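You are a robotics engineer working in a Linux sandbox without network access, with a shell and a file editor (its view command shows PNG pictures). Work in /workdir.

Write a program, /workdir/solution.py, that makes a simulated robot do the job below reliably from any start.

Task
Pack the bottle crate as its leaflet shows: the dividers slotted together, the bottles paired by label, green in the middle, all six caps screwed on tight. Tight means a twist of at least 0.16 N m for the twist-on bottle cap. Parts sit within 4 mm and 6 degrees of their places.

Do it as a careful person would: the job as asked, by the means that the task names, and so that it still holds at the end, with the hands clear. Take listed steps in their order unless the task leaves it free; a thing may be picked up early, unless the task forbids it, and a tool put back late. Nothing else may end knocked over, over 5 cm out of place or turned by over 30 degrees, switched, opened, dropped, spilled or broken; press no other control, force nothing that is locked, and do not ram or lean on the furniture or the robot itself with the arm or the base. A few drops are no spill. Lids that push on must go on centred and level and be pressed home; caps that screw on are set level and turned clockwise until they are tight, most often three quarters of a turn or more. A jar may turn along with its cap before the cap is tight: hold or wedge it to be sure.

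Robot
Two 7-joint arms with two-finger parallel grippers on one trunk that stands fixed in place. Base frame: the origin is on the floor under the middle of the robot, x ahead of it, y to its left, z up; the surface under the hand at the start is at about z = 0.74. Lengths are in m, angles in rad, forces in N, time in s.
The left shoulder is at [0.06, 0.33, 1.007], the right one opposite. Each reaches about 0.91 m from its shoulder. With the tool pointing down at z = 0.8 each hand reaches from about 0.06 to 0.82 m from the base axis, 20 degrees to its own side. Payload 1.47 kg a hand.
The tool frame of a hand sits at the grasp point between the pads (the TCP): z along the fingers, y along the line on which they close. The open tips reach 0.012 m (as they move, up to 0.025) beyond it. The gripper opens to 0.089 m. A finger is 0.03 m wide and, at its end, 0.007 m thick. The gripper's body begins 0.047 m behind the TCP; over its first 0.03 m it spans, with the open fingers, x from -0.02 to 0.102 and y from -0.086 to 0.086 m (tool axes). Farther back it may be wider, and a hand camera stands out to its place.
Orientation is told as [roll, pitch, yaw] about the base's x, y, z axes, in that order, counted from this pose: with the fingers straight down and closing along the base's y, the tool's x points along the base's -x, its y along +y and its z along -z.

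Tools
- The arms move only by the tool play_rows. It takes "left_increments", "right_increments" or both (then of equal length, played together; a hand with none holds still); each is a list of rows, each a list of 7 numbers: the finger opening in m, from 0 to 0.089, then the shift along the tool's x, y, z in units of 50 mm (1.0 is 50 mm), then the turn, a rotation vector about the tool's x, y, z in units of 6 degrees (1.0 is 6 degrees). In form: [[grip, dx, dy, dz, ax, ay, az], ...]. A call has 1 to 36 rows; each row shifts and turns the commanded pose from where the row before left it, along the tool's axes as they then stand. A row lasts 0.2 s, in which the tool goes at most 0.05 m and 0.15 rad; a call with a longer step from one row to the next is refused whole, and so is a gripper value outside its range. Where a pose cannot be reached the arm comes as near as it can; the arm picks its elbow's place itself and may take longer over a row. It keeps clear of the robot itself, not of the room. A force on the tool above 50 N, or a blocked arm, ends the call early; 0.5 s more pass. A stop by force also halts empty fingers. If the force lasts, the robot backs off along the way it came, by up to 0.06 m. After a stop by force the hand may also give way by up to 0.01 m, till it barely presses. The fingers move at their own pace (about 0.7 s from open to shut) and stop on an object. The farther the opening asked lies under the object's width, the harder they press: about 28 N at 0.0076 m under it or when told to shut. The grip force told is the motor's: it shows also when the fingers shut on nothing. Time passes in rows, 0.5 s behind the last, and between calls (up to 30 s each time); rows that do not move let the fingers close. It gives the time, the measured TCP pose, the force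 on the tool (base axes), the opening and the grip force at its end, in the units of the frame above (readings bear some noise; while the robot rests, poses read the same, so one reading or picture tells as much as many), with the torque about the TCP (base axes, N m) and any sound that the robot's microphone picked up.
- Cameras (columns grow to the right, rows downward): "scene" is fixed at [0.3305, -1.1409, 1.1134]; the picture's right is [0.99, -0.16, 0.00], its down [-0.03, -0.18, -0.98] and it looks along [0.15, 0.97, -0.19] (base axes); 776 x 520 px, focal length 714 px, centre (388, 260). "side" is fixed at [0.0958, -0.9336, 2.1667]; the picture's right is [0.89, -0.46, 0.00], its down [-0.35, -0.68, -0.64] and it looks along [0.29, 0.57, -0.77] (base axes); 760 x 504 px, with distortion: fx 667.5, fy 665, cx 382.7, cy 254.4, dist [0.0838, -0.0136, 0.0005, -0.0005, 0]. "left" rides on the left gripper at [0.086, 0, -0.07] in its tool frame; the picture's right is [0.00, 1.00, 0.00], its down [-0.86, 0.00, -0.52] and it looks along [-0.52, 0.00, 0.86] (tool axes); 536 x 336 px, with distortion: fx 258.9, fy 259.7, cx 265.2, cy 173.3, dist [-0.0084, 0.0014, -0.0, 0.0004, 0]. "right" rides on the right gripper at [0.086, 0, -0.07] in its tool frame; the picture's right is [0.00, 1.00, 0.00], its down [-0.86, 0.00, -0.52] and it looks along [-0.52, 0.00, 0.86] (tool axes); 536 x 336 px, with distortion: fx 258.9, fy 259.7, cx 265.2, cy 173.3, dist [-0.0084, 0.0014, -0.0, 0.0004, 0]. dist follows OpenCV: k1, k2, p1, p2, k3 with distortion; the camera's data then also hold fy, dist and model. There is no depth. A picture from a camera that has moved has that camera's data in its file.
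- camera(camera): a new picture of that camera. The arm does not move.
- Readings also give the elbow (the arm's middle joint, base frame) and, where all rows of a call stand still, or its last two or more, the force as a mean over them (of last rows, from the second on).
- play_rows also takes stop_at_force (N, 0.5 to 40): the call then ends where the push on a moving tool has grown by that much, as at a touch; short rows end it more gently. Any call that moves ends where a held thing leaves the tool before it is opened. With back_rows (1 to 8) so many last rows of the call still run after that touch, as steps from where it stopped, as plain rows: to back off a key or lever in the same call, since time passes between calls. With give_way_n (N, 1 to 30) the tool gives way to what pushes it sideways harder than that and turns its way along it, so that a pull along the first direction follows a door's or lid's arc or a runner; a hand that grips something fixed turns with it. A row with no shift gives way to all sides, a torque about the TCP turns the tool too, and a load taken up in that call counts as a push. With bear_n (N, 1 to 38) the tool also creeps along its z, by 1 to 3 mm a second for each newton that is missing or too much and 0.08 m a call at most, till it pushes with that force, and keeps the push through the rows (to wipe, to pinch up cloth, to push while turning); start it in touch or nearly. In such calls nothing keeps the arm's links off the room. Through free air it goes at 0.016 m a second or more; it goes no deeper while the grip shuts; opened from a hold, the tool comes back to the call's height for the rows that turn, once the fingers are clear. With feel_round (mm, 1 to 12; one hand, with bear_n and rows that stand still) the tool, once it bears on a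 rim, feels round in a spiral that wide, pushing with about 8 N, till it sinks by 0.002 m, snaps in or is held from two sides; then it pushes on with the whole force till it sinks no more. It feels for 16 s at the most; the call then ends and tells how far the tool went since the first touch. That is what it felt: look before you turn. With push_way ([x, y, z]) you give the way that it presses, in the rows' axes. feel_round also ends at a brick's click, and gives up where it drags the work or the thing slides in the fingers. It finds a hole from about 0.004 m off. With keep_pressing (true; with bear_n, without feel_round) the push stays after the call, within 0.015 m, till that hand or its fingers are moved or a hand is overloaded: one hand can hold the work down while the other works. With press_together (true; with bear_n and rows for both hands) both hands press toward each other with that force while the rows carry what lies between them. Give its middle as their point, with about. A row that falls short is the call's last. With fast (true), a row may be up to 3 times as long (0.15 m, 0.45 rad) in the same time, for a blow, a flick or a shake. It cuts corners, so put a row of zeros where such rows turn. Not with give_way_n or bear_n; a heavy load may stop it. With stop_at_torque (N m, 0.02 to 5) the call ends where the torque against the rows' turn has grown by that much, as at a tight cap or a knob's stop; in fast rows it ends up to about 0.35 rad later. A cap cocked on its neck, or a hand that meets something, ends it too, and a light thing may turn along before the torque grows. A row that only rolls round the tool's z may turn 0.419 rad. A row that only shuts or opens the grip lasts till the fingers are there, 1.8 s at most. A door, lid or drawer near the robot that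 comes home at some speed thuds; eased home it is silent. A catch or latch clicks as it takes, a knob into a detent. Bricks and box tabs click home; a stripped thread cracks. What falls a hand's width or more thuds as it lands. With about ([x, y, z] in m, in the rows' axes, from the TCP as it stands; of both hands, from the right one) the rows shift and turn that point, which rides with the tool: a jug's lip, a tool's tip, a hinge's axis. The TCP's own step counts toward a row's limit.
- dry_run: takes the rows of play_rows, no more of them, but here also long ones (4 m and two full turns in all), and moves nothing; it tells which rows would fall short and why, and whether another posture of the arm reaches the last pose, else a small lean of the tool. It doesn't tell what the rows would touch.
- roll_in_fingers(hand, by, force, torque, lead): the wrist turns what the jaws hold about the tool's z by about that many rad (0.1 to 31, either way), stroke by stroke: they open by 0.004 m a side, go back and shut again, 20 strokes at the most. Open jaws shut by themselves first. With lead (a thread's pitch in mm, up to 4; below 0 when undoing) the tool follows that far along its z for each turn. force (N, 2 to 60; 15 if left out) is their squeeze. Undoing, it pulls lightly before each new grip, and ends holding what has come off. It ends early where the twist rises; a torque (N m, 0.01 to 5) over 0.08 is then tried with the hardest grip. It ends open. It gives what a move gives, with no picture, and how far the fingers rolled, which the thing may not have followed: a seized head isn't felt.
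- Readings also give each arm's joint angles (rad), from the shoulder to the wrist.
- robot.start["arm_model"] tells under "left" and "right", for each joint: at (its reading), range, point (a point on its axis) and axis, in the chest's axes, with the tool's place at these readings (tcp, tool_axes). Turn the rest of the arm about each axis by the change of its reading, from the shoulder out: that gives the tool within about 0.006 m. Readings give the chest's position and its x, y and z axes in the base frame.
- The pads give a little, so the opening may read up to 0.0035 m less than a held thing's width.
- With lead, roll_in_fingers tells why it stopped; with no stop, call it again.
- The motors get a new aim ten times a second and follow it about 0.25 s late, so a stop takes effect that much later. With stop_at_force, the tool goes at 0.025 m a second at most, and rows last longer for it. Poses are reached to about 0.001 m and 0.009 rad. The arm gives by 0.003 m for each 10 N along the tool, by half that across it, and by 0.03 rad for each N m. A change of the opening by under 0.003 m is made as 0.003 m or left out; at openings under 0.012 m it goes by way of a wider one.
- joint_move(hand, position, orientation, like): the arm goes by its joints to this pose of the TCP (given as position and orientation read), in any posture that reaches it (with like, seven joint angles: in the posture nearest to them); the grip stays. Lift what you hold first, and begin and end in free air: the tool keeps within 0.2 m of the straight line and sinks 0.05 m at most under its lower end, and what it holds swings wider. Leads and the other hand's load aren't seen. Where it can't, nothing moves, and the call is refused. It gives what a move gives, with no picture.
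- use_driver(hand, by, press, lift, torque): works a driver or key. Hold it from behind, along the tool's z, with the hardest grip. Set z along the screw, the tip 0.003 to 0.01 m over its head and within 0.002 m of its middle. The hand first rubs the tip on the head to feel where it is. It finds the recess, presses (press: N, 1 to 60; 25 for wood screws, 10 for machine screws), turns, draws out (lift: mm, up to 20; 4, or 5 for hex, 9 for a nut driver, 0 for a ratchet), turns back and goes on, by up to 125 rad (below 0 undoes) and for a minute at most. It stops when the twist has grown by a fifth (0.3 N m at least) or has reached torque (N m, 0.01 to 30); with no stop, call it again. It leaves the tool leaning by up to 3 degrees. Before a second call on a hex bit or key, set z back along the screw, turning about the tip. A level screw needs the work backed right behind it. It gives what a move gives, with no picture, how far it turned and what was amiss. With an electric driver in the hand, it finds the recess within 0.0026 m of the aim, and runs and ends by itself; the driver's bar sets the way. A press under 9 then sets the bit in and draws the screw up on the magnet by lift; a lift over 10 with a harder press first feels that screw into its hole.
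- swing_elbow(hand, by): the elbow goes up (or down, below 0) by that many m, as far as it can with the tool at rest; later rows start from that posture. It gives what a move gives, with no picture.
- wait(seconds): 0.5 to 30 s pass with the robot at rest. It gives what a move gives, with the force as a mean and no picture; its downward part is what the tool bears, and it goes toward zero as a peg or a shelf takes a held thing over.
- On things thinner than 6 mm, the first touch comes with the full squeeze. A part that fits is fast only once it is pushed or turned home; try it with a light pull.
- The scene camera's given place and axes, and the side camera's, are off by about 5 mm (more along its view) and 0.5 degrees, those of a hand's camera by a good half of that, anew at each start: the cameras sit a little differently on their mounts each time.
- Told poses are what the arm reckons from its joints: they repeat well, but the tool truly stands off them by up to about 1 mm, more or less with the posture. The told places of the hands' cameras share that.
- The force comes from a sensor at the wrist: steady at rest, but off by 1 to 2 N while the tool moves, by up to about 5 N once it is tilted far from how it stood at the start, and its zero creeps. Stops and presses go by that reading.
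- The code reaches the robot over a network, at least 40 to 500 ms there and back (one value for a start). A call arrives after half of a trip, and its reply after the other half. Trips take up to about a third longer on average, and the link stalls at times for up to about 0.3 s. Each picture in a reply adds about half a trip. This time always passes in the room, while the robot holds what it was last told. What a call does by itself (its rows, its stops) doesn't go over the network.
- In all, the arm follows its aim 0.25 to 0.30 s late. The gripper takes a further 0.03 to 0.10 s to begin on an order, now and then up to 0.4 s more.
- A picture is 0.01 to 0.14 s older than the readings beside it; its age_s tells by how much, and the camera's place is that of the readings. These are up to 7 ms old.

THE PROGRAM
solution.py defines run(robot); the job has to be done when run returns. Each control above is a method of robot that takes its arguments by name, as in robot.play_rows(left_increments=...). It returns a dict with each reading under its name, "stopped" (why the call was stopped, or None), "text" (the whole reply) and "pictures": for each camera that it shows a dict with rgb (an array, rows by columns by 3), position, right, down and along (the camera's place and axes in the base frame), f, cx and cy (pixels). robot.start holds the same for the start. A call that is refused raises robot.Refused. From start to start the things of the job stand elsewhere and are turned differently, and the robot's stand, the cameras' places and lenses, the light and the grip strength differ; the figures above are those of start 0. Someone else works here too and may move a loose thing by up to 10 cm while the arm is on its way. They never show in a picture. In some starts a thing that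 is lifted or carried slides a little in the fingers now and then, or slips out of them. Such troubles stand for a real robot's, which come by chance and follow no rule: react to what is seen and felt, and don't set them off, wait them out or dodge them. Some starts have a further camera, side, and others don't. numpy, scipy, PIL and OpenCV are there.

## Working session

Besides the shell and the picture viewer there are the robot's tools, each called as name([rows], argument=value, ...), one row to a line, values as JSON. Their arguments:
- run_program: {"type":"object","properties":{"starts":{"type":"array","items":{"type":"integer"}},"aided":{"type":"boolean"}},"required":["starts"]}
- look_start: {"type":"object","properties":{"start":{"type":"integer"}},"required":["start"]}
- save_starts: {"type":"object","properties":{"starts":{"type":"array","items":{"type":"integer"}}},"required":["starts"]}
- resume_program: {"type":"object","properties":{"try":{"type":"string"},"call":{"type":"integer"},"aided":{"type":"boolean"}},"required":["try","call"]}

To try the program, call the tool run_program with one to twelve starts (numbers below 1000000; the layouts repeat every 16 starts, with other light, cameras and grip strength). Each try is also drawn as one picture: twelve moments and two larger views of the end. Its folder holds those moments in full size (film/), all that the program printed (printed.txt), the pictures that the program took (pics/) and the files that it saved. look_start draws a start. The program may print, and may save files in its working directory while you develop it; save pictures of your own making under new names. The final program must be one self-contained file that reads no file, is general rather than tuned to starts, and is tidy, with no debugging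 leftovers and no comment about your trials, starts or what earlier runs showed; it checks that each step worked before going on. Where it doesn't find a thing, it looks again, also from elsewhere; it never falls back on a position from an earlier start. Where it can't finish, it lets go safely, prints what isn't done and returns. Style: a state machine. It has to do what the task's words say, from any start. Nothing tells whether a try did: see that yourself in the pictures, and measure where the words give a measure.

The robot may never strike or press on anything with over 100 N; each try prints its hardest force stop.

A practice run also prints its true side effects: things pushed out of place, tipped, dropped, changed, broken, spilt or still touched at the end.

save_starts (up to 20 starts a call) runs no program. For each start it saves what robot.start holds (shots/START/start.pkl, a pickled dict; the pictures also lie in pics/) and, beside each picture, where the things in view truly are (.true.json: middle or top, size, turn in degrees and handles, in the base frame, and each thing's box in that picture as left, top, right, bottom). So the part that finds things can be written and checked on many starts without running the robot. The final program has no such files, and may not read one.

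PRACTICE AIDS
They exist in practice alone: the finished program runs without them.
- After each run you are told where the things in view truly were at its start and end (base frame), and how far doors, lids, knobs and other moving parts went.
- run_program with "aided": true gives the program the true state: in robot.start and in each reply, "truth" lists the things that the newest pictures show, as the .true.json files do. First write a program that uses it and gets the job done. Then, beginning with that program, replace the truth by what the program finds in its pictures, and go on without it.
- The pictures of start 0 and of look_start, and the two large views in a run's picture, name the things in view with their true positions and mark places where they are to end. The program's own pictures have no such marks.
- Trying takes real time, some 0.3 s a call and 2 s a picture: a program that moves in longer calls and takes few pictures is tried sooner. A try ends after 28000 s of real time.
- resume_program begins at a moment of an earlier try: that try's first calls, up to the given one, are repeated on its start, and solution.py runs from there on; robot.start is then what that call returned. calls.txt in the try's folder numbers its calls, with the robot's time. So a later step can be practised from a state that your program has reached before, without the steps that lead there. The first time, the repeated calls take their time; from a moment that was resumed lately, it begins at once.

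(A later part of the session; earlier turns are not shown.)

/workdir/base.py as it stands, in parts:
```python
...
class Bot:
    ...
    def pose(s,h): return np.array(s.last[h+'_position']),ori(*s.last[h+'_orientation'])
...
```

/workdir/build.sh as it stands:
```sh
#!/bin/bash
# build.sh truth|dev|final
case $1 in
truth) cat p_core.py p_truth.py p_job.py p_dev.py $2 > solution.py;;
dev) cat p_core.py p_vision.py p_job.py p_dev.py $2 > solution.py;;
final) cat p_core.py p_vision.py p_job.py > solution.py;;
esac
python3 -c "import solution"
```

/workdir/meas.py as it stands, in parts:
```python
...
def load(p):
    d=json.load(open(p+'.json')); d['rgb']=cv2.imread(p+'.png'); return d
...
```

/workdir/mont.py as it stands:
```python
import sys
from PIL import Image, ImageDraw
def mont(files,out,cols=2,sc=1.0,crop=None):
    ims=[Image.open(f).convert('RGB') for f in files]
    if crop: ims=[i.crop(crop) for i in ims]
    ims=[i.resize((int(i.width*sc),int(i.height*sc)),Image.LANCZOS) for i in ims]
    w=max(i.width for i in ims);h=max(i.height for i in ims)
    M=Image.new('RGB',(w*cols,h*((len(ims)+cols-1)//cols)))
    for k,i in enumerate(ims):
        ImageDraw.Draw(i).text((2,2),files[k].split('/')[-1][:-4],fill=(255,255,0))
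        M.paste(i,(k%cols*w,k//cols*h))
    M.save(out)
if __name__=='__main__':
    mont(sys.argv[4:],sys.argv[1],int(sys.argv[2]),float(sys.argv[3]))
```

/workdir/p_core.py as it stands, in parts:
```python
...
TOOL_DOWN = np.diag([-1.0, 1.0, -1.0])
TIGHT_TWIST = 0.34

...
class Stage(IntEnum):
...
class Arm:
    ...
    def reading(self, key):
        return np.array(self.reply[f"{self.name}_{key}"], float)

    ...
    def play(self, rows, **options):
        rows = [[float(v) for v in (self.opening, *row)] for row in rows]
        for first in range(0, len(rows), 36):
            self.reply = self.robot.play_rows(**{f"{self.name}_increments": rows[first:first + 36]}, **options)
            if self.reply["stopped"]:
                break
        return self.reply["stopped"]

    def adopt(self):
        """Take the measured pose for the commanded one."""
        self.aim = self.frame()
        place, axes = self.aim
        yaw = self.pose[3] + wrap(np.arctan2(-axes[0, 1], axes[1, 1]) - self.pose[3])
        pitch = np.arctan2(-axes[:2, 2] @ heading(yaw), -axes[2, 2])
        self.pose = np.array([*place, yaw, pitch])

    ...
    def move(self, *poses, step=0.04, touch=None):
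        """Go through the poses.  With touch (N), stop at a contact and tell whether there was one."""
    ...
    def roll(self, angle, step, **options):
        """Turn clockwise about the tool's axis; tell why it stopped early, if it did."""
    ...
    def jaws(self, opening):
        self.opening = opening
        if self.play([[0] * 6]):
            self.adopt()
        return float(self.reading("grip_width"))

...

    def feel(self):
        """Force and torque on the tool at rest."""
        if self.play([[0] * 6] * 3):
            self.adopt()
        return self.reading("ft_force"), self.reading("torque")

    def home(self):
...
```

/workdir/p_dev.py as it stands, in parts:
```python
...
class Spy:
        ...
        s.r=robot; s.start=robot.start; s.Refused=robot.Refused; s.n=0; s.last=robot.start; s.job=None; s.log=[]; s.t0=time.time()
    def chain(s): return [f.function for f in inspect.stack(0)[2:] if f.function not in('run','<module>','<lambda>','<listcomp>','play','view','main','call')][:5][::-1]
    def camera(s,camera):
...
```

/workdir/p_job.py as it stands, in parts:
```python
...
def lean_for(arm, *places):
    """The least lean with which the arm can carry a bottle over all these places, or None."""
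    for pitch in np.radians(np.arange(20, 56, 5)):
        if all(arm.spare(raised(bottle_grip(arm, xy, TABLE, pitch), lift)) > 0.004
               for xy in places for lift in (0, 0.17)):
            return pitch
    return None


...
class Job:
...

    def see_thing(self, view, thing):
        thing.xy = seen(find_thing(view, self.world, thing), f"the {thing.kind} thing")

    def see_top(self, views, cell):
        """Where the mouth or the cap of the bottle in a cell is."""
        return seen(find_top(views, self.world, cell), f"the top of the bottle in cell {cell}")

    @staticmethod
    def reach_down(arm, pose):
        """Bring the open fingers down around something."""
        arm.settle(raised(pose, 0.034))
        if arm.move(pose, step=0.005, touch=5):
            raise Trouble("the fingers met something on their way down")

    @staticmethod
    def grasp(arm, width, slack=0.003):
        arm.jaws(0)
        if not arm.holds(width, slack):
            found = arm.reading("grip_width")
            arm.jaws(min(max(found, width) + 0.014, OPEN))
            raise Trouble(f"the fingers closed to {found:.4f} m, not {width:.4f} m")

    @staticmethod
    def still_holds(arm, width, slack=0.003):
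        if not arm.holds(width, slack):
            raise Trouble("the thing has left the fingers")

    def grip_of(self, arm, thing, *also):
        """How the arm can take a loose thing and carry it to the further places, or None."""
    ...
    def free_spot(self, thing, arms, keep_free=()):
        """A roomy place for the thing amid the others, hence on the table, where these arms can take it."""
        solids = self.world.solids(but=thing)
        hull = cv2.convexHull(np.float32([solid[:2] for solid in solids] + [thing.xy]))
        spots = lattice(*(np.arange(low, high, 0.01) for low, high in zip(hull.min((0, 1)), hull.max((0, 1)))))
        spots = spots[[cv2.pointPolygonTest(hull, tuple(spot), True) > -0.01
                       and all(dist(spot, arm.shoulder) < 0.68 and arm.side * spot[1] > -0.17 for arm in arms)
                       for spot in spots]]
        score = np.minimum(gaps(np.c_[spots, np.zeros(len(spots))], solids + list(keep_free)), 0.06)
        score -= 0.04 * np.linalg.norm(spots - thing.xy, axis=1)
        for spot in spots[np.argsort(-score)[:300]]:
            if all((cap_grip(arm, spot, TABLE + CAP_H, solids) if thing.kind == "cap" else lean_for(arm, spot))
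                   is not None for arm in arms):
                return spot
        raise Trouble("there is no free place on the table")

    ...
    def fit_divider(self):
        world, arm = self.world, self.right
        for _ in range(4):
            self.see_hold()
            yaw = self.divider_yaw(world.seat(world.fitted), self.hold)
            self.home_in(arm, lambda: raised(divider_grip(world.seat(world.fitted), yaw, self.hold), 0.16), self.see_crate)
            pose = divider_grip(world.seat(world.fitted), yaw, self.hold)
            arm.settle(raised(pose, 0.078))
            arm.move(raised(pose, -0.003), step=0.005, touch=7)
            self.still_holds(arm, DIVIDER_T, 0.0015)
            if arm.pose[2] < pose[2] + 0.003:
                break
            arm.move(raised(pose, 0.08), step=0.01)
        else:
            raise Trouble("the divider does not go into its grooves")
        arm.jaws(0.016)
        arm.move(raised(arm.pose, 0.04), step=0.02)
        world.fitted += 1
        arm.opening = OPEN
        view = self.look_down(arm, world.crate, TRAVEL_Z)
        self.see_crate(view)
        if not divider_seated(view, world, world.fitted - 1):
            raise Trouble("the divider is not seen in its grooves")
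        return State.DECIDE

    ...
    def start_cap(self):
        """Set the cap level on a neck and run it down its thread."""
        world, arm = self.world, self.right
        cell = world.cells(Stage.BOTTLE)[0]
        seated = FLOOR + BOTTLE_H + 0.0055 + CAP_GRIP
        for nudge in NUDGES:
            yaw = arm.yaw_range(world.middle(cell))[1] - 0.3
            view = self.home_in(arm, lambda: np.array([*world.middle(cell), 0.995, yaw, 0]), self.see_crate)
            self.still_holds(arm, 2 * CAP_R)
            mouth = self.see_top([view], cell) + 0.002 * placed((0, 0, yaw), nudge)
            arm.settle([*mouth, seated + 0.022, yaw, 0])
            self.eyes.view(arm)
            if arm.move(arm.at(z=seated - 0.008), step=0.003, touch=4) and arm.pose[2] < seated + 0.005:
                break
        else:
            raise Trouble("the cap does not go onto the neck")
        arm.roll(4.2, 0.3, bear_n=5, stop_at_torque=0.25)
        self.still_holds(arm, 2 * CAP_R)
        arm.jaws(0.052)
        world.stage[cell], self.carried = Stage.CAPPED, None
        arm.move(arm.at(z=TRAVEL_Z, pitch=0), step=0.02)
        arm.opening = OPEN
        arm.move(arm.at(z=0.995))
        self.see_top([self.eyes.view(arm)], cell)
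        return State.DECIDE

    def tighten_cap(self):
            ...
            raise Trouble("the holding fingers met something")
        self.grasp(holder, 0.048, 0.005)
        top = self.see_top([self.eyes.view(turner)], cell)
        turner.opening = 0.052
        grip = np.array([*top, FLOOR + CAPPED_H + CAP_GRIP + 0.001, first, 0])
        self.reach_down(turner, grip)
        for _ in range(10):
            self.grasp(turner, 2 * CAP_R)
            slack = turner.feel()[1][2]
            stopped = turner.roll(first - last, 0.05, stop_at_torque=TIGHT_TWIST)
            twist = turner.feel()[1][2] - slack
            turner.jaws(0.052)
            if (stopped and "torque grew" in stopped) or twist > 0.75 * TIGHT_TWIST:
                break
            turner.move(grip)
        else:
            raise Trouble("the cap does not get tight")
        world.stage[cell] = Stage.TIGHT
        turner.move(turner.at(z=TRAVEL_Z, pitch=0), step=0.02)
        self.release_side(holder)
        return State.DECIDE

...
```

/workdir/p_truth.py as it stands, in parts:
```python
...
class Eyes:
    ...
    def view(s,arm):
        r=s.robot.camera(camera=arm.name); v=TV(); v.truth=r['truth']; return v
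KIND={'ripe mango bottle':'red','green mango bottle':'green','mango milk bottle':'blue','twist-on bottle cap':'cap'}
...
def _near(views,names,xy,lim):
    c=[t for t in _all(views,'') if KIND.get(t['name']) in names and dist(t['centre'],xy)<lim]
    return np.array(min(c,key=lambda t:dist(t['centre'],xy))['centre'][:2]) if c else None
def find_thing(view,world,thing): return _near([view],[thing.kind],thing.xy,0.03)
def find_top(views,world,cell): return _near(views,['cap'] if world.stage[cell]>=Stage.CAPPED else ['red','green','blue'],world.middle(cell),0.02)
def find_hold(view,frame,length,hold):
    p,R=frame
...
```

```bash
cd /workdir && ./build.sh truth && wc -l solution.py && ls runs
```

```text
1041 solution.py
002_start0
003_start7
004_start4
005_start4
006_start4
007_start4
008_start4
009_start4
010_start4
011_start4
```

run_program(starts=[2], aided=true)

```text
start 2: the program ran to its end; ended at 1011 s after 591 calls; force stops 0; side effects: none; picture: runs/012_start2/film.png
truly, at the start (base frame, m): bottle crate middle [0.696, 0.019, 0.777], turned -102.0 degrees; long divider middle [0.782, -0.215, 0.779], turned -90.0 degrees; short divider middle [0.698, -0.215, 0.779], turned -90.0 degrees; short divider middle [0.74, -0.215, 0.779], turned -90.0 degrees; ripe mango bottle middle [0.772, 0.22, 0.814], turned -172.0 degrees; ripe mango bottle middle [0.558, 0.408, 0.814], turned 172.0 degrees; green mango bottle middle [0.555, 0.326, 0.814], turned -27.0 degrees; green mango bottle middle [0.926, 0.35, 0.814], turned 45.0 degrees; mango milk bottle middle [0.681, 0.332, 0.814], turned 27.0 degrees; mango milk bottle middle [0.535, 0.192, 0.814], turned -106.0 degrees; twist-on bottle cap middle [0.477, -0.075, 0.748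], turned -172.0 degrees; twist-on bottle cap middle [0.546, -0.195, 0.748], turned -68.0 degrees; twist-on bottle cap middle [0.511, -0.311, 0.748], turned -106.0 degrees; twist-on bottle cap middle [0.516, 0.06, 0.748], turned -179.0 degrees; twist-on bottle cap middle [0.634, -0.201, 0.748], turned 101.0 degrees; twist-on bottle cap middle [0.591, -0.28, 0.748], turned 45.0 degrees
truly, at the end (base frame, m): bottle crate middle [0.569, 0.0, 0.777], turned 180.0 degrees; long divider middle [0.569, 0.0, 0.779], turned 180.0 degrees; short divider middle [0.537, -0.001, 0.779], turned 90.0 degrees; short divider middle [0.601, -0.001, 0.779], turned 90.0 degrees; ripe mango bottle middle [0.634, -0.032, 0.822], turned 77.0 degrees; ripe mango bottle middle [0.632, 0.031, 0.822], turned 52.0 degrees; green mango bottle middle [0.57, -0.032, 0.822], turned -150.0 degrees; green mango bottle middle [0.569, 0.031, 0.822], turned -76.0 degrees; mango milk bottle middle [0.508, 0.03, 0.822], turned -84.0 degrees; mango milk bottle middle [0.505, -0.032, 0.822], turned 147.0 degrees; twist-on bottle cap middle [0.632, 0.031, 0.891], turned 170.0 degrees; twist-on bottle cap middle [0.57, -0.032, 0.891], turned -100.0 degrees; twist-on bottle cap middle [0.508, 0.03, 0.891], turned -114.0 degrees; twist-on bottle cap middle [0.634, -0.032, 0.891], turned -67.0 degrees; twist-on bottle cap middle [0.569, 0.031, 0.891], turned 13.0 degrees; twist-on bottle cap middle [0.505, -0.032, 0.891], turned 21.0 degrees

































































































































































































































































































































































































































































































































































































































































































































































































































































































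








































































































































































































































































































































































































































































































































































































































































































































































































































































































































































































































































































































































































































































































































































































































































































































































































































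troubles {0: 1} calls 591 pics 117 clock 1010.7 real 1082
```

```bash
cd /workdir
sed -i "s/print('\\\\n'\*3000+'troubles'/print(' '*3000+'troubles'/" p_dev.py; grep -n "3000" p_dev.py | cut -c1-80; ls runs/012_start2 ; grep -v '^$' runs/012_start2/printed.txt | grep -nE "^[A-Z_]+:|held|reach,|short|thud|click" | cut -c1-200 | head -70
```

```text
35:    print(' '*3000+'troubles',dict(spy.job.troubles),'calls',spy.n,'pics',len
calls.txt
film
film.png
pics
printed.txt
solution.py
views.pkl
56:SET_CRATE: the cap thing is not seen
120:   held divider [-2.2  0.  31.8] -180.0 0
122:120 PIC right _run_module_as_main/_run_code/fit_divider/home_in held? long divider [-2.  -0.5 32.1] tilt 0
142:   held divider [27.7 -1.4 32.7] -180.0 0
144:141 PIC right _run_module_as_main/_run_code/fit_divider/home_in held? short divider [28.6  0.3 32.1] tilt 0
166:   held divider [25.7 -0.8 32.6] -180.0 0
168:164 PIC right _run_module_as_main/_run_code/fit_divider/home_in held? short divider [26.6  0.2 31.9] tilt 0
187:183 PIC left _run_module_as_main/_run_code/place_bottle/home_in held? ripe mango bottle [-20.9  -0.7  70.5] tilt 1
206:202 PIC left _run_module_as_main/_run_code/place_bottle/home_in held? ripe mango bottle [-20.8  -1.1  71.7] tilt 1
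224:220 PIC left _run_module_as_main/_run_code/place_bottle/home_in held? green mango bottle [-21.1   0.1  71.2] tilt 0
241:237 PIC left _run_module_as_main/_run_code/place_bottle/home_in held? green mango bottle [-58.7  -0.2  56.6] tilt 0
258:254 PIC left _run_module_as_main/_run_code/place_bottle/home_in held? mango milk bottle [-20.1  -1.6  71.8] tilt 0
277:273 PIC left _run_module_as_main/_run_code/place_bottle/home_in held? mango milk bottle [-20.6   1.1  71. ] tilt 1
298:294 PIC right _run_module_as_main/_run_code/start_cap/home_in held? twist-on bottle cap [ 1.   0.4 18.7] tilt 0
301:297 PIC right _run_module_as_main/_run_code/start_cap held? twist-on bottle cap [ 1.2  0.4 18.8] tilt 0
318:314 PIC right _run_module_as_main/_run_code/start_cap/home_in held? twist-on bottle cap [ 0.9  0.5 18.9] tilt 0
322:318 PIC right _run_module_as_main/_run_code/start_cap held? twist-on bottle cap [ 0.6  0.1 19.5] tilt 0
339:335 PIC right _run_module_as_main/_run_code/start_cap/home_in held? twist-on bottle cap [ 1.1  0.3 19.5] tilt 0
343:339 PIC right _run_module_as_main/_run_code/start_cap held? twist-on bottle cap [ 1.2 -0.5 19. ] tilt 0
360:356 PIC right _run_module_as_main/_run_code/start_cap/home_in held? twist-on bottle cap [ 0.7 -0.1 18.6] tilt 0
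364:360 PIC right _run_module_as_main/_run_code/start_cap held? twist-on bottle cap [ 0.9  0.3 18.2] tilt 0
381:377 PIC right _run_module_as_main/_run_code/start_cap/home_in held? twist-on bottle cap [ 0.3  0.2 19. ] tilt 0
385:381 PIC right _run_module_as_main/_run_code/start_cap held? twist-on bottle cap [ 0.8  0.6 18.9] tilt 0
402:398 PIC right _run_module_as_main/_run_code/start_cap/home_in held? twist-on bottle cap [ 1.3  0.3 19.6] tilt 0
404:400 PIC right _run_module_as_main/_run_code/start_cap held? twist-on bottle cap [ 1.4  0.  20. ] tilt 0
```

View /workdir/runs/012_start2/film.png

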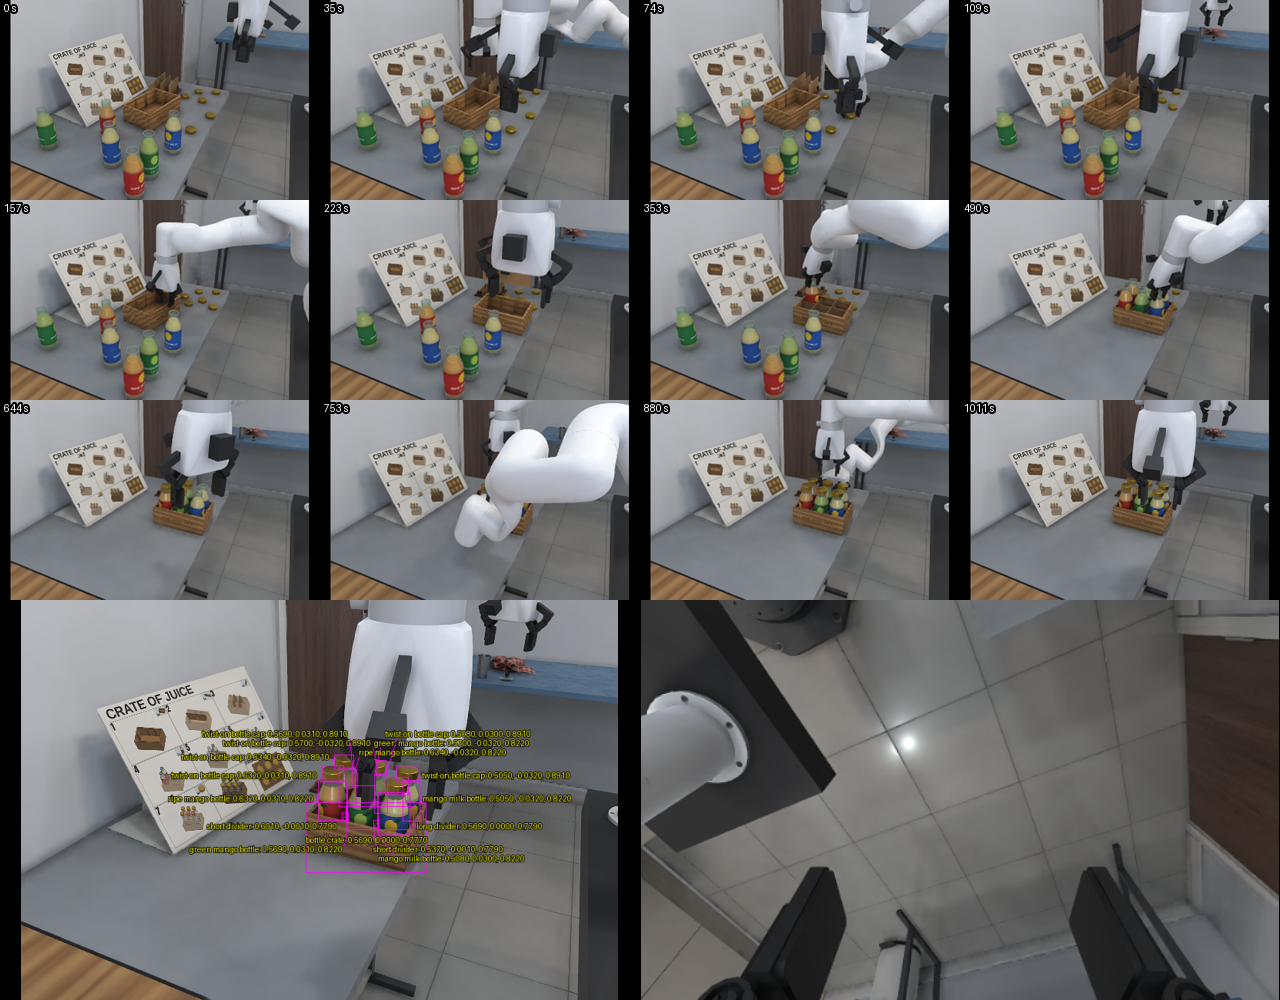

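```bash
cd /workdir && sed -i "s/'run','<module>'/'run','_run_module_as_main','_run_code','<module>'/" p_dev.py && grep -v '^$' runs/012_start2/printed.txt | sed 's/_run_module_as_main\///; s/_run_code\///' > /tmp/p.txt; sed -n '52,58p;84,132p' /tmp/p.txt | cut -c1-190; echo; sed -n '298,310p;410,440p' /tmp/p.txt | cut -c1-210; grep -A1 "tighten_cap/roll" /tmp/p.txt | cut -c1-170
```

```text
52 89 set_crate/shift/take/move R [0.5153, 0.0606, 0.9263] [0, 0, 122] F [0.2, -0.3, 0.5] T [0.05, 0.02, -0.01] w 0.0539 0.0 
53 91 shift/take/reach_down/settle/move R [0.5156, 0.0594, 0.8006] [0, 0, 122] F [0.5, -0.3, 0.4] T [0.05, 0.06, 0.0] w 0.0539 0.1 
54 94 set_crate/shift/take/reach_down/move R [0.5159, 0.0605, 0.7661] [0, 0, 122] F [0.4, 0.3, 0.5] T [-0.04, 0.05, 0.0] w 0.0539 0.1 
55 PIC right set_crate/shift/take 
SET_CRATE: the cap thing is not seen
56 98 recover/let_go/park/travel/move R [0.4002, -0.4198, 1.0802] [0, 0, 122] F [0.2, 0.1, 0.2] T [-0.02, 0.01, -0.01] w 0.0539 0.0 
57 104 survey/look_down/travel/move L [0.4312, 0.2629, 1.0993] [0, 31, 170] F [-0.6, -0.5, -0.1] T [0.06, -0.08, 0.04] w 0.0887 0.0 
83 157 set_crate/reach_down/settle/move L [0.6307, 0.0329, 0.8419] [0, 0, -102] F [-0.1, -0.3, 0.2] T [0.04, -0.02, 0.0] w 0.0397 0.1 
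84 158 set_crate/reach_down/settle/move L [0.6321, 0.0325, 0.8446] [0, 0, -102] F [0.0, -0.2, 0.1] T [0.01, 0.0, 0.0] w 0.0397 0.2 
85 160 set_crate/reach_down/move L [0.6322, 0.0326, 0.8103] [0, 0, -102] F [0.1, 0.0, 0.0] T [-0.01, 0.01, 0.01] w 0.0397 0.0 
86 PIC left set_crate 
87 161 set_crate/grasp/jaws L [0.632, 0.0323, 0.8103] [0, 0, -102] F [-0.1, -0.2, 0.6] T [0.01, -0.01, 0.03] w 0.0081 23.0 
88 166 set_crate/move L [0.5699, 0.0661, 0.8403] [0, 0, -180] F [0.2, -0.3, -3.4] T [0.27, 0.02, 0.0] w 0.0081 22.9 
89 168 set_crate/move L [0.5707, 0.0657, 0.8104] [0, 0, 180] F [0.2, 0.0, -1.6] T [0.04, 0.02, 0.04] w 0.0081 22.8 stopped in row 7 (left hand): TOUCH
90 170 set_crate/jaws L [0.5708, 0.0656, 0.8105] [0, 0, 180] F [0.1, -0.4, 0.0] T [0.06, 0.01, 0.0] w 0.0397 0.1 
91 171 set_crate/move L [0.5705, 0.0656, 0.8598] [0, 0, 180] F [0.0, -0.2, -0.4] T [0.03, 0.0, 0.0] w 0.0397 0.1 
92 173 set_crate/move L [0.5701, 0.0657, 0.9604] [0, 0, -180] F [0.2, 0.0, 0.0] T [0.0, 0.01, -0.01] w 0.0887 0.0 
93 PIC left set_crate 
94 177 take_divider/use/park/travel/move L [0.4008, 0.4197, 1.0787] [0, 0, -180] F [0.2, -0.1, -0.1] T [0.01, 0.02, 0.01] w 0.0887 0.1 
95 181 take_divider/look_down/travel/move R [0.6686, -0.2251, 0.9516] [0, 31, -171] F [0.1, 0.4, -1.2] T [0.02, -0.05, -0.07] w 0.0887 0.1 
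96 PIC right take_divider/look_down 
97 185 take_divider/grip_divider/travel/move R [0.6957, -0.2132, 0.872] [0, 0, -90] F [-0.3, 0.1, 0.3] T [-0.01, -0.05, 0.0] w 0.0276 0.0 
98 186 take_divider/grip_divider/reach_down/settle/move R [0.6956, -0.2134, 0.8478] [0, 0, -90] F [0.2, 0.2, 0.5] T [-0.03, 0.02, -0.01] w 0.0276 0.1 
99 187 take_divider/grip_divider/reach_down/settle/move R [0.698, -0.2151, 0.8458] [0, 0, -90] F [-0.2, 0.0, 0.7] T [0.0, -0.02, -0.01] w 0.0276 0.2 
100 189 take_divider/grip_divider/reach_down/move R [0.6985, -0.2152, 0.811] [0, 0, -90] F [-0.3, 0.4, 1.0] T [-0.05, -0.04, -0.01] w 0.0276 0.2 
101 PIC right take_divider/grip_divider 
102 190 take_divider/grip_divider/grasp/jaws R [0.6983, -0.2154, 0.8113] [0, 0, -90] F [0.1, 0.2, 1.1] T [-0.03, -0.07, -0.02] w 0.0028 19.1 
103 193 take_divider/move R [0.6694, -0.2148, 0.8118] [0, 0, -90] F [0.2, 0.4, 0.5] T [-0.04, -0.04, 0.0] w 0.0028 19.9 
104 194 take_divider/jaws R [0.6694, -0.2149, 0.8116] [0, 0, -90] F [0.0, 0.4, 0.5] T [-0.05, -0.02, 0.0] w 0.0279 0.0 
105 198 take_divider/look_down/travel/move R [0.6715, -0.2273, 0.9493] [0, 31, -170] F [0.8, 0.9, -1.1] T [-0.05, 0.05, -0.1] w 0.0279 0.0 
106 PIC right take_divider/look_down 
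107 200 take_divider/look_down/travel/move R [0.6428, -0.2265, 0.9492] [0, 31, -170] F [0.5, 0.7, -1.2] T [-0.02, -0.01, -0.09] w 0.0887 0.1 
108 PIC right take_divider/look_down 
109 203 take_divider/grip_divider/travel/move R [0.7531, -0.2139, 0.8708] [0, 0, -90] F [0.2, 0.5, -0.1] T [-0.05, -0.01, 0.01] w 0.0276 0.1 
110 204 take_divider/grip_divider/reach_down/settle/move R [0.7535, -0.2137, 0.8455] [0, 0, -90] F [-0.6, 0.0, 0.5] T [-0.01, -0.1, -0.01] w 0.0276 0.0 
111 207 take_divider/grip_divider/reach_down/move R [0.7534, -0.2138, 0.8106] [0, 0, -90] F [-0.4, 0.2, 0.5] T [-0.02, -0.07, 0.0] w 0.0276 0.0 
112 PIC right take_divider/grip_divider 
113 208 take_divider/grip_divider/grasp/jaws R [0.7534, -0.2138, 0.8107] [0, 0, -90] F [-0.4, 0.0, 0.3] T [0.01, -0.09, 0.0] w 0.0028 19.9 
114 210 take_divider/move R [0.7533, -0.2142, 0.8414] [0, 0, -90] F [-0.5, 0.0, 0.1] T [0.01, -0.09, -0.01] w 0.0028 20.1 
115 215 fit_divider/see_hold/travel/move R [0.5692, -0.0009, 0.9678] [0, 0, -180] F [-0.6, -0.1, 0.3] T [0.03, -0.09, -0.01] w 0.0028 19.8 
116 220 fit_divider/see_hold/travel/move L [0.5696, 0.1713, 0.9844] [0, 78, 90] F [0.3, -0.4, 0.3] T [0.05, 0.02, -0.03] w 0.0887 0.1 
117 PIC left fit_divider/see_hold 
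118 223 fit_divider/see_hold/park/travel/move L [0.4, 0.4213, 1.0793] [0, 0, 90] F [0.1, -0.2, 0.0] T [0.02, 0.0, 0.01] w 0.0887 0.0 
   held divider [-2.2  0.  31.8] -180.0 0
119 224 fit_divider/home_in/travel/move R [0.571, 0.0005, 0.9691] [0, 0, -180] F [-0.5, 0.1, 0.2] T [0.0, -0.07, 0.0] w 0.0028 20.1 
120 PIC right fit_divider/home_in held? long divider [-2.  -0.5 32.1] tilt 0
121 226 fit_divider/settle/move R [0.5711, 0.0006, 0.8873] [0, 0, -180] F [-0.2, 0.0, 0.4] T [0.0, -0.04, -0.01] w 0.0028 20.3 
122 228 fit_divider/settle/move R [0.5707, 0.0007, 0.8895] [0, 0, -180] F [-0.1, 0.0, 0.2] T [0.0, -0.02, 0.0] w 0.0028 20.5 
123 232 fit_divider/move R [0.572, 0.0011, 0.8108] [0, 0, -180] F [-0.9, -0.6, 5.7] T [-0.03, 0.12, -0.02] w 0.0028 20.1 
124 233 fit_divider/jaws R [0.571, 0.0007, 0.8074] [0, 0, -180] F [-0.1, 0.0, 0.2] T [0.01, -0.01, 0.0] w 0.0161 0.1 
125 234 fit_divider/move R [0.5714, 0.0004, 0.8479] [0, 0, -180] F [-0.2, -0.1, 0.6] T [0.01, -0.03, -0.01] w 0.0161 0.0 
126 237 fit_divider/look_down/travel/move R [0.5097, -0.0375, 0.9499] [0, 31, -147] F [-0.1, 0.9, -1.1] T [-0.04, -0.06, -0.08] w 0.0887 0.0 
127 PIC right fit_divider/look_down 
128 239 take_divider/look_down/travel/move R [0.6424, -0.2268, 0.9497] [0, 31, -170] F [0.3, 1.0, -1.3] T [-0.07, -0.01, -0.12] w 0.0887 0.1 
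129 PIC right take_divider/look_down 
130 243 take_divider/grip_divider/travel/move R [0.7111, -0.2437, 0.871] [0, 0, -90] F [-0.4, 0.1, 0.4] T [-0.01, -0.07, 0.0] w 0.0279 0.1 

294 PIC right start_cap/home_in held? twist-on bottle cap [ 1.   0.4 18.7] tilt 0
295 525 start_cap/settle/move R [0.6321, -0.0326, 0.9362] [0, 0, -7] F [-0.2, 0.1, 0.4] T [0.0, -0.05, -0.01] w 0.0397 23.1 
296 526 start_cap/settle/move R [0.6311, -0.0315, 0.9348] [0, 0, -7] F [-0.5, 0.0, 0.3] T [0.01, -0.09, 0.0] w 0.0397 23.2 
297 PIC right start_cap held? twist-on bottle cap [ 1.2  0.4 18.8] tilt 0
298 529 start_cap/move R [0.6315, -0.0317, 0.9121] [0, 0, -7] F [-0.4, -0.4, 0.8] T [0.04, -0.11, 0.0] w 0.0397 22.4 stopped in row 11 (right hand): TOUCH
299 533 start_cap/roll R [0.6306, -0.0305, 0.91] [0, 0, 112] F [-0.2, 0.8, 4.7] T [0.11, -0.01, 0.02] w 0.0397 22.7 
300 535 start_cap/jaws R [0.6312, -0.0318, 0.906] [0, 0, 113] F [-0.6, 0.2, 0.7] T [-0.02, -0.12, 0.0] w 0.0515 0.1 
301 536 start_cap/move R [0.631, -0.0318, 0.9451] [0, 0, 113] F [-0.6, 0.1, 0.0] T [0.0, -0.1, 0.0] w 0.0515 0.0 
302 537 start_cap/move R [0.6311, -0.0306, 0.9906] [0, 0, 113] F [-0.9, -0.4, 0.0] T [0.08, -0.15, -0.01] w 0.0887 0.1 
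303 PIC right start_cap 
304 539 take_cap/take/home_in/travel/move R [0.4876, -0.1531, 0.9246] [0, 0, 115] F [-0.1, -0.2, 0.2] T [0.04, -0.04, -0.01] w 0.0701 0.1 
305 PIC right take_cap/take/home_in 
306 541 take_cap/take/move R [0.4874, -0.1528, 0.9244] [0, 0, 115] F [0.0, -0.3, 0.3] T [0.05, -0.02, -0.01] w 0.0536 0.2 
406 PIC right start_cap 
407 710 tighten_cap/home_in/travel/move R [0.6243, 0.0305, 0.9928] [0, 0, 128] F [-0.7, -0.3, 0.8] T [0.06, -0.13, -0.01] w 0.0887 0.1 
408 PIC right tighten_cap/home_in 
409 715 tighten_cap/travel/move L [0.633, 0.1409, 0.8685] [-116, 90, -26] F [0.3, -0.9, 0.5] T [0.07, 0.02, -0.02] w 0.0542 0.1 
410 716 tighten_cap/settle/move L [0.6326, 0.0953, 0.8675] [-115, 90, -25] F [0.9, -0.6, 0.5] T [0.06, 0.02, -0.12] w 0.0542 0.1 
411 717 tighten_cap/settle/move L [0.6317, 0.0975, 0.8679] [-108, 90, -18] F [0.3, -0.6, 0.6] T [0.08, 0.02, -0.02] w 0.0542 0.0 
412 718 tighten_cap/settle/move L [0.6327, 0.0979, 0.8666] [65, 90, 155] F [0.5, -0.7, 0.8] T [0.11, 0.02, -0.06] w 0.0542 0.0 
413 721 tighten_cap/move L [0.6327, 0.0464, 0.8665] [71, 90, 161] F [0.6, -0.4, 0.7] T [0.09, 0.02, -0.07] w 0.0542 0.0 
414 723 tighten_cap/grasp/jaws L [0.6323, 0.0465, 0.8665] [72, 90, 161] F [0.0, -0.6, 0.7] T [0.1, -0.01, -0.07] w 0.0493 22.8 
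415 PIC right tighten_cap 
416 725 tighten_cap/reach_down/settle/move R [0.6308, 0.034, 0.9439] [0, 0, 128] F [-0.8, 0.2, 0.2] T [-0.01, -0.13, -0.01] w 0.0521 0.1 
417 726 tighten_cap/reach_down/settle/move R [0.6323, 0.0305, 0.9436] [0, 0, 127] F [-0.4, -0.1, 0.3] T [0.03, -0.06, -0.01] w 0.0515 0.0 
418 727 tighten_cap/reach_down/settle/move R [0.6324, 0.0302, 0.9458] [0, 0, 127] F [-0.6, -0.4, 0.4] T [0.07, -0.1, -0.01] w 0.0515 0.1 
419 730 tighten_cap/reach_down/move R [0.6321, 0.0308, 0.9117] [0, 0, 127] F [-0.3, -0.3, 0.4] T [0.06, -0.06, -0.02] w 0.0515 0.1 
420 731 tighten_cap/grasp/jaws R [0.6325, 0.0309, 0.9118] [0, 0, 127] F [0.7, 0.5, 1.0] T [0.05, -0.17, -0.01] w 0.0397 22.9 
421 732 tighten_cap/feel R [0.6326, 0.031, 0.9118] [0, 0, 127] F [1.1, 0.9, 0.8] T [0.09, -0.2, 0.04] w 0.0397 23.1 
422 736 tighten_cap/roll R [0.6325, 0.0313, 0.9115] [0, 0, 101] F [0.0, 0.2, -0.3] T [0.02, -0.08, -0.25] w 0.04 23.0 stopped in row 11 (right hand): the torque grew by the amount asked; the commanded pose is n
423 738 tighten_cap/feel R [0.6323, 0.0312, 0.9115] [0, 0, 101] F [-0.1, -0.2, -0.2] T [0.0, -0.1, -0.27] w 0.04 23.3 
424 739 tighten_cap/jaws R [0.6323, 0.0312, 0.9116] [0, 0, 102] F [-0.5, -0.2, 0.0] T [0.04, -0.09, 0.0] w 0.0521 0.1 
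425 740 tighten_cap/move R [0.6322, 0.031, 0.9497] [0, 0, 102] F [-0.5, -0.1, 0.1] T [0.03, -0.08, -0.01] w 0.0521 0.0 
426 741 tighten_cap/release_side/jaws L [0.632, 0.0466, 0.8667] [70, 90, 160] F [0.5, -0.7, 0.5] T [0.07, 0.01, -0.05] w 0.0542 0.1 
427 743 tighten_cap/release_side/move L [0.6335, 0.1466, 0.8668] [70, 90, 159] F [0.6, -0.9, 0.9] T [0.11, 0.01, -0.07] w 0.0549 0.1 
428 745 tighten_cap/home_in/travel/move R [0.5685, 0.0305, 0.9944] [0, 0, 128] F [-0.2, -0.6, 0.0] T [0.09, -0.04, -0.01] w 0.0887 0.0 
429 PIC right tighten_cap/home_in 
430 748 tighten_cap/travel/move L [0.5706, 0.1442, 0.8668] [87, 90, 175] F [0.6, -0.7, 0.4] T [0.05, 0.02, -0.07] w 0.0549 0.1 
431 749 tighten_cap/settle/move L [0.5698, 0.0989, 0.8672] [72, 90, 161] F [0.7, -0.6, 0.6] T [0.08, 0.01, -0.08] w 0.0549 0.0 
432 750 tighten_cap/settle/move L [0.5689, 0.0972, 0.8662] [74, 90, 164] F [0.5, -0.7, 0.7] T [0.09, 0.02, -0.05] w 0.0549 0.0 
433 753 tighten_cap/move L [0.569, 0.0467, 0.8674] [69, 90, 159] F [1.4, 0.2, 0.9] T [0.06, 0.03, -0.07] w 0.0542 0.0 
434 755 tighten_cap/grasp/jaws L [0.5686, 0.0465, 0.8668] [81, 90, 171] F [0.6, -0.6, 0.6] T [0.06, 0.0, -0.08] w 0.0493 23.1 
435 PIC right tighten_cap 
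436 756 tighten_cap/reach_down/settle/move R [0.5688, 0.0318, 0.9445] [0, 0, 128] F [-0.5, -0.2, 0.2] T [0.06, -0.09, 0.0] w 0.0521 0.0 
422 736 tighten_cap/roll R [0.6325, 0.0313, 0.9115] [0, 0, 101] F [0.0, 0.2, -0.3] T [0.02, -0.08, -0.25] w 0.04 23.0 stopped in row 11 (right hand): the torque grew by t
423 738 tighten_cap/feel R [0.6323, 0.0312, 0.9115] [0, 0, 101] F [-0.1, -0.2, -0.2] T [0.0, -0.1, -0.27] w 0.04 23.3 
--
441 768 tighten_cap/roll R [0.5688, 0.0324, 0.9119] [0, 0, 94] F [-0.6, 0.6, -0.2] T [0.04, -0.16, -0.15] w 0.0397 22.9 stopped in row 14 (right hand): the torque grew by
442 769 tighten_cap/feel R [0.5688, 0.0325, 0.9119] [0, 0, 95] F [-1.4, 0.3, -0.2] T [0.03, -0.22, -0.19] w 0.0397 23.2 
--
461 800 tighten_cap/roll R [0.5083, 0.0341, 0.9112] [0, 0, 94] F [-0.5, 0.0, 0.1] T [0.0, -0.1, -0.25] w 0.0397 22.4 stopped in row 14 (right hand): the torque grew by th
462 802 tighten_cap/feel R [0.5083, 0.0343, 0.9112] [0, 0, 94] F [-0.7, -1.1, 0.1] T [0.01, -0.21, -0.23] w 0.0397 22.7 
--
482 847 tighten_cap/roll L [0.6296, -0.03, 0.9113] [0, 0, -78] F [-0.2, 0.4, 0.5] T [0.02, 0.07, -0.12] w 0.0397 22.3 stopped in row 11 (left hand): the torque grew by th
483 848 tighten_cap/feel L [0.6296, -0.03, 0.9113] [0, 0, -78] F [-0.1, 0.3, 0.4] T [0.03, 0.03, -0.05] w 0.0397 22.9 
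--
500 876 tighten_cap/roll L [0.5686, -0.0359, 0.9108] [0, 0, -79] F [-0.5, 0.0, 0.2] T [-0.01, 0.04, -0.24] w 0.04 22.3 stopped in row 11 (left hand): the torque grew by t
501 878 tighten_cap/feel L [0.5687, -0.0358, 0.9108] [0, 0, -79] F [-0.2, -0.7, 0.2] T [-0.01, 0.12, -0.21] w 0.04 22.7 
--
519 906 tighten_cap/roll L [0.5075, -0.0309, 0.9118] [0, 0, -84] F [0.3, 0.4, 0.5] T [0.0, 0.04, -0.13] w 0.04 23.1 stopped in row 11 (left hand): the torque grew by the 
520 907 tighten_cap/feel L [0.5075, -0.0308, 0.9118] [0, 0, -84] F [0.6, 0.1, 0.4] T [-0.02, 0.16, -0.12] w 0.04 23.0 
```

```bash
cd /workdir && cat > relyaw.py <<'E'
import pickle,sys,numpy as np
for d in sys.argv[1:]:
    L=pickle.load(open(d+'/views.pkl','rb')); seq={}
    for v in L:
        T=v['truth'] or []; w=v['world']
        for c in T:
            if 'cap' in c['name'] and 0.88<c['centre'][2]<0.925:
                B=[t for t in T if 'mango' in t['name'] and np.hypot(*np.subtract(t['centre'],c['centre'])[:2])<0.012]
                if B:
                    a=w['crate'][2]; o=np.subtract(c['centre'][:2],w['crate'][:2])@np.array([[np.cos(a),-np.sin(a)],[np.sin(a),np.cos(a)]])
                    seq.setdefault((round(o[0]/.063),int(np.sign(o[1]))),[]).append(B[0]['yaw']-c['yaw'])
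    out=[]
    for k,s in seq.items():
        r=[int((x-s[0]+20)%360-20) for x in s]; out.append([x for i,x in enumerate(r) if i and abs(x-r[i-1])>2]+[r[-1]])
    print(d,out)
E
python3 relyaw.py runs/012_start2; grep -E "twist" runs/011_start4/printed.txt | cut -c1-150; python3 mont.py pics/m.png 3 1.0 $(ls runs/012_start2/pics/*.png | sed -n '5,10p')
```

```text
runs/012_start2 [[156, 180, 179], [155, 179, 180], [156, 179, 180], [157, 180, 179], [156, 179, 180], [157, 180, 180]]
set F [ 1.  -0.4  0.2] T [0.   0.01 0.  ] twist -0.00 lean 0.2 [0.442, 0.032, 0.822] -176.0 0 rel 0.0 stopped in row 9 (right hand): the force on the 
run F [ 1.7 -0.5  3.3] T [-0.13 -0.1   0.08] twist 0.08 lean 0.3 [0.443, 0.033, 0.822] 160.0 0 rel 156.0 
 F [-2.1 -1.2  0.4] T [0.03 0.08 0.19] twist 0.19 lean 0.1 [0.442, 0.033, 0.822] 159.0 1 rel 165.0 
 F [-1.9 -2.3  0.4] T [-0.02  0.1   0.29] twist 0.29 lean 0.5 [0.442, 0.033, 0.822] 158.0 1 rel 173.0 
 F [-1.3 -1.7  0. ] T [ 0.04 -0.02  0.27] twist 0.27 lean 0.1 [0.441, 0.033, 0.822] 158.0 1 rel 180.0 
 F [-1.7 -1.2 -0.1] T [0.   0.1  0.44] twist 0.44 lean 0.2 [0.441, 0.032, 0.822] 158.0 1 rel 180.0 
 F [-1.7 -1.2 -0.1] T [-0.04 -0.01  0.36] twist 0.36 lean 0.2 [0.441, 0.032, 0.822] 158.0 1 rel 180.0 
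 F [-2.7 -0.2  0.1] T [0.05 0.04 0.52] twist 0.52 lean 0.0 [0.441, 0.032, 0.822] 158.0 1 rel 180.0 
 F [-1.2 -0.3  0.2] T [-0.05 -0.07  0.28] twist 0.28 lean 0.2 [0.441, 0.032, 0.822] 158.0 1 rel 180.0 
 F [-0.6  0.6 -0.4] T [0.   0.   0.46] twist 0.46 lean 0.1 [0.441, 0.031, 0.822] 158.0 1 rel 180.0 
 F [-0.7  1.8 -0.1] T [0.02 0.   0.4 ] twist 0.40 lean 0.2 [0.44, 0.03, 0.823] 158.0 1 rel 180.0 right hand out of reach, approached as far as the arm
undo F [-1.6  2.4  0. ] T [-0.05  0.04 -0.3 ] twist -0.30 lean 0.6 [0.44, 0.03, 0.823] 159.0 1 rel 177.0 
undo F [-1.8  2.4 -0.2] T [ 0.02  0.1  -0.27] twist -0.27 lean 0.5 [0.44, 0.03, 0.823] 159.0 1 rel 172.0 
undo F [-2.3  2.8 -0.2] T [-0.03  0.06 -0.17] twist -0.17 lean 0.5 [0.44, 0.03, 0.823] 159.0 2 rel 167.0 
undo F [-2.8  2.5 -0.2] T [-0.03  0.18 -0.15] twist -0.15 lean 0.4 [0.44, 0.03, 0.823] 159.0 2 rel 161.0 
```

View /workdir/pics/m.png

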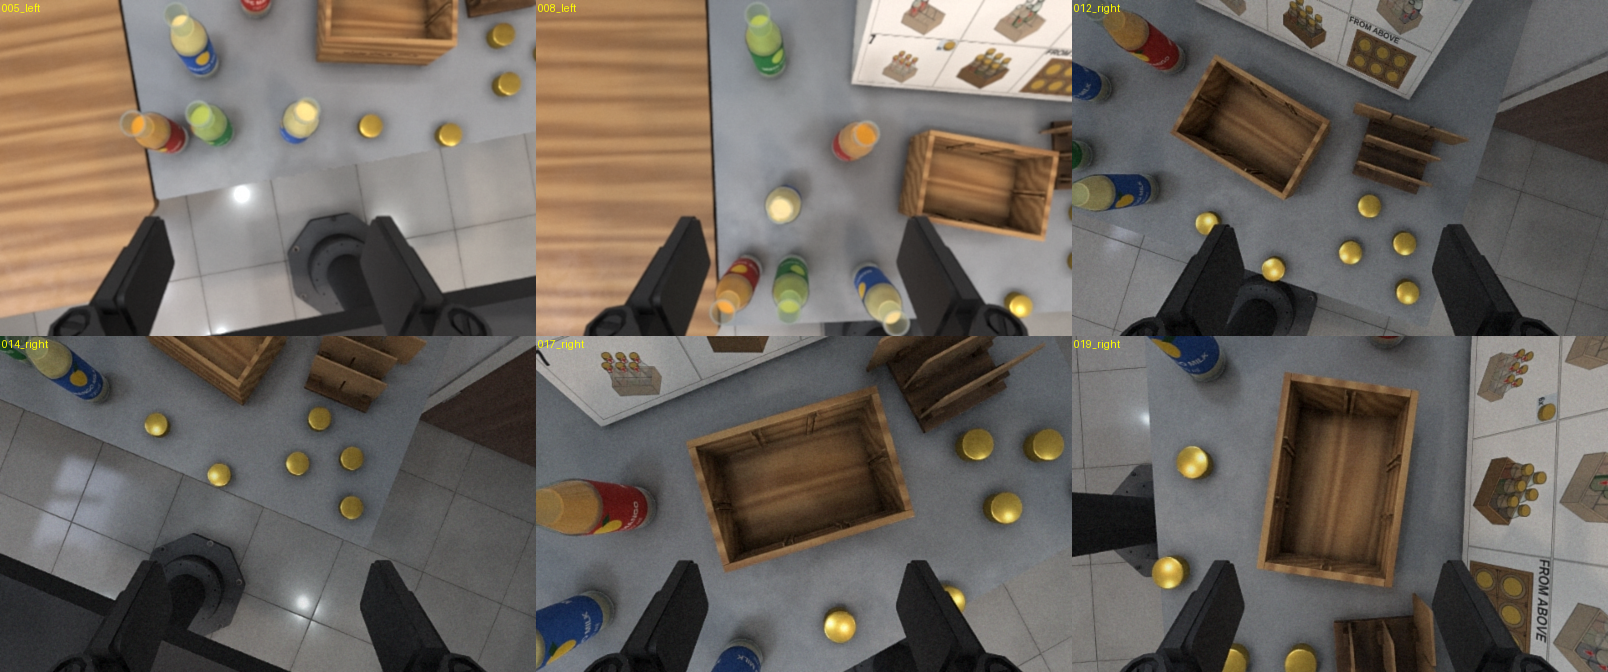

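```bash
cd /workdir && python3 - <<'E'
s=open('p_job.py').read()
s=s.replace('''            slack = turner.feel()[1][2]
            stopped = turner.roll(first - last, 0.05, stop_at_torque=TIGHT_TWIST)
            twist = turner.feel()[1][2] - slack
            turner.jaws(0.052)
            if (stopped and "torque grew" in stopped) or twist > 0.75 * TIGHT_TWIST:
                break
            turner.move(grip)
''','''            twist = self.stroke(turner, first - last)
            turner.jaws(0.052)
            turner.adopt()
            if twist >= TIGHT_TWIST:
                break
            turner.move(grip)
''')
s=s.replace('''    @staticmethod
    def release_side(arm):''','''    @staticmethod
    def stroke(arm, angle):
        """Turn the gripped cap until it resists, then creep on; return the twist measured at rest."""
        slack = arm.twist()
        arm.roll(angle - 0.2, 0.05, stop_at_torque=TIGHT_TWIST + 0.06)
        for _ in range(5):
            arm.roll(0.04, 0.02)
            twist = arm.twist() - slack
            if twist >= TIGHT_TWIST:
                break
        return twist

    @staticmethod
    def release_side(arm):''')
s=s.replace('''        arm.jaws(0.052)
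        world.stage[cell], self.carried = Stage.CAPPED, None''','''        arm.jaws(0.052)
        arm.adopt()
        world.stage[cell], self.carried = Stage.CAPPED, None''')
s=s.replace('''        arm.jaws(0.016)
''','''        arm.jaws(0.016)
        arm.adopt()
''')
s=s.replace("tuple(spot), True) > -0.01","tuple(spot), False) > 0")
s=s.replace("np.arange(20, 56, 5)","np.arange(20, 61, 5)")
open('p_job.py','w').write(s)
s=open('p_core.py').read()
s=s.replace('''    def feel(self):
        """Force and torque on the tool at rest."""
        if self.play([[0] * 6] * 3):
            self.adopt()
        return self.reading("ft_force"), self.reading("torque")
''','''    def twist(self):
        """The torque on the resting tool about the vertical."""
        if self.play([[0] * 6] * 3):
            self.adopt()
        return self.reading("torque")[2]
''').replace("TIGHT_TWIST = 0.34","TIGHT_TWIST = 0.26")
open('p_core.py','w').write(s)
s=open('p_truth.py').read()
s=s.replace("v.truth=r['truth']; return v","v.truth=r['truth']; v.z=arm.pose[2]; return v")
s=s.replace("def find_thing(view,world,thing): return _near([view],[thing.kind],thing.xy,0.03)","def find_thing(view,world,thing):\n    r=_near([view],[thing.kind],thing.xy,0.03)\n    return thing.xy if r is None and view.z<0.8 else r")
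open('p_truth.py','w').write(s)
E
./build.sh truth
```

```text
(no output)
```

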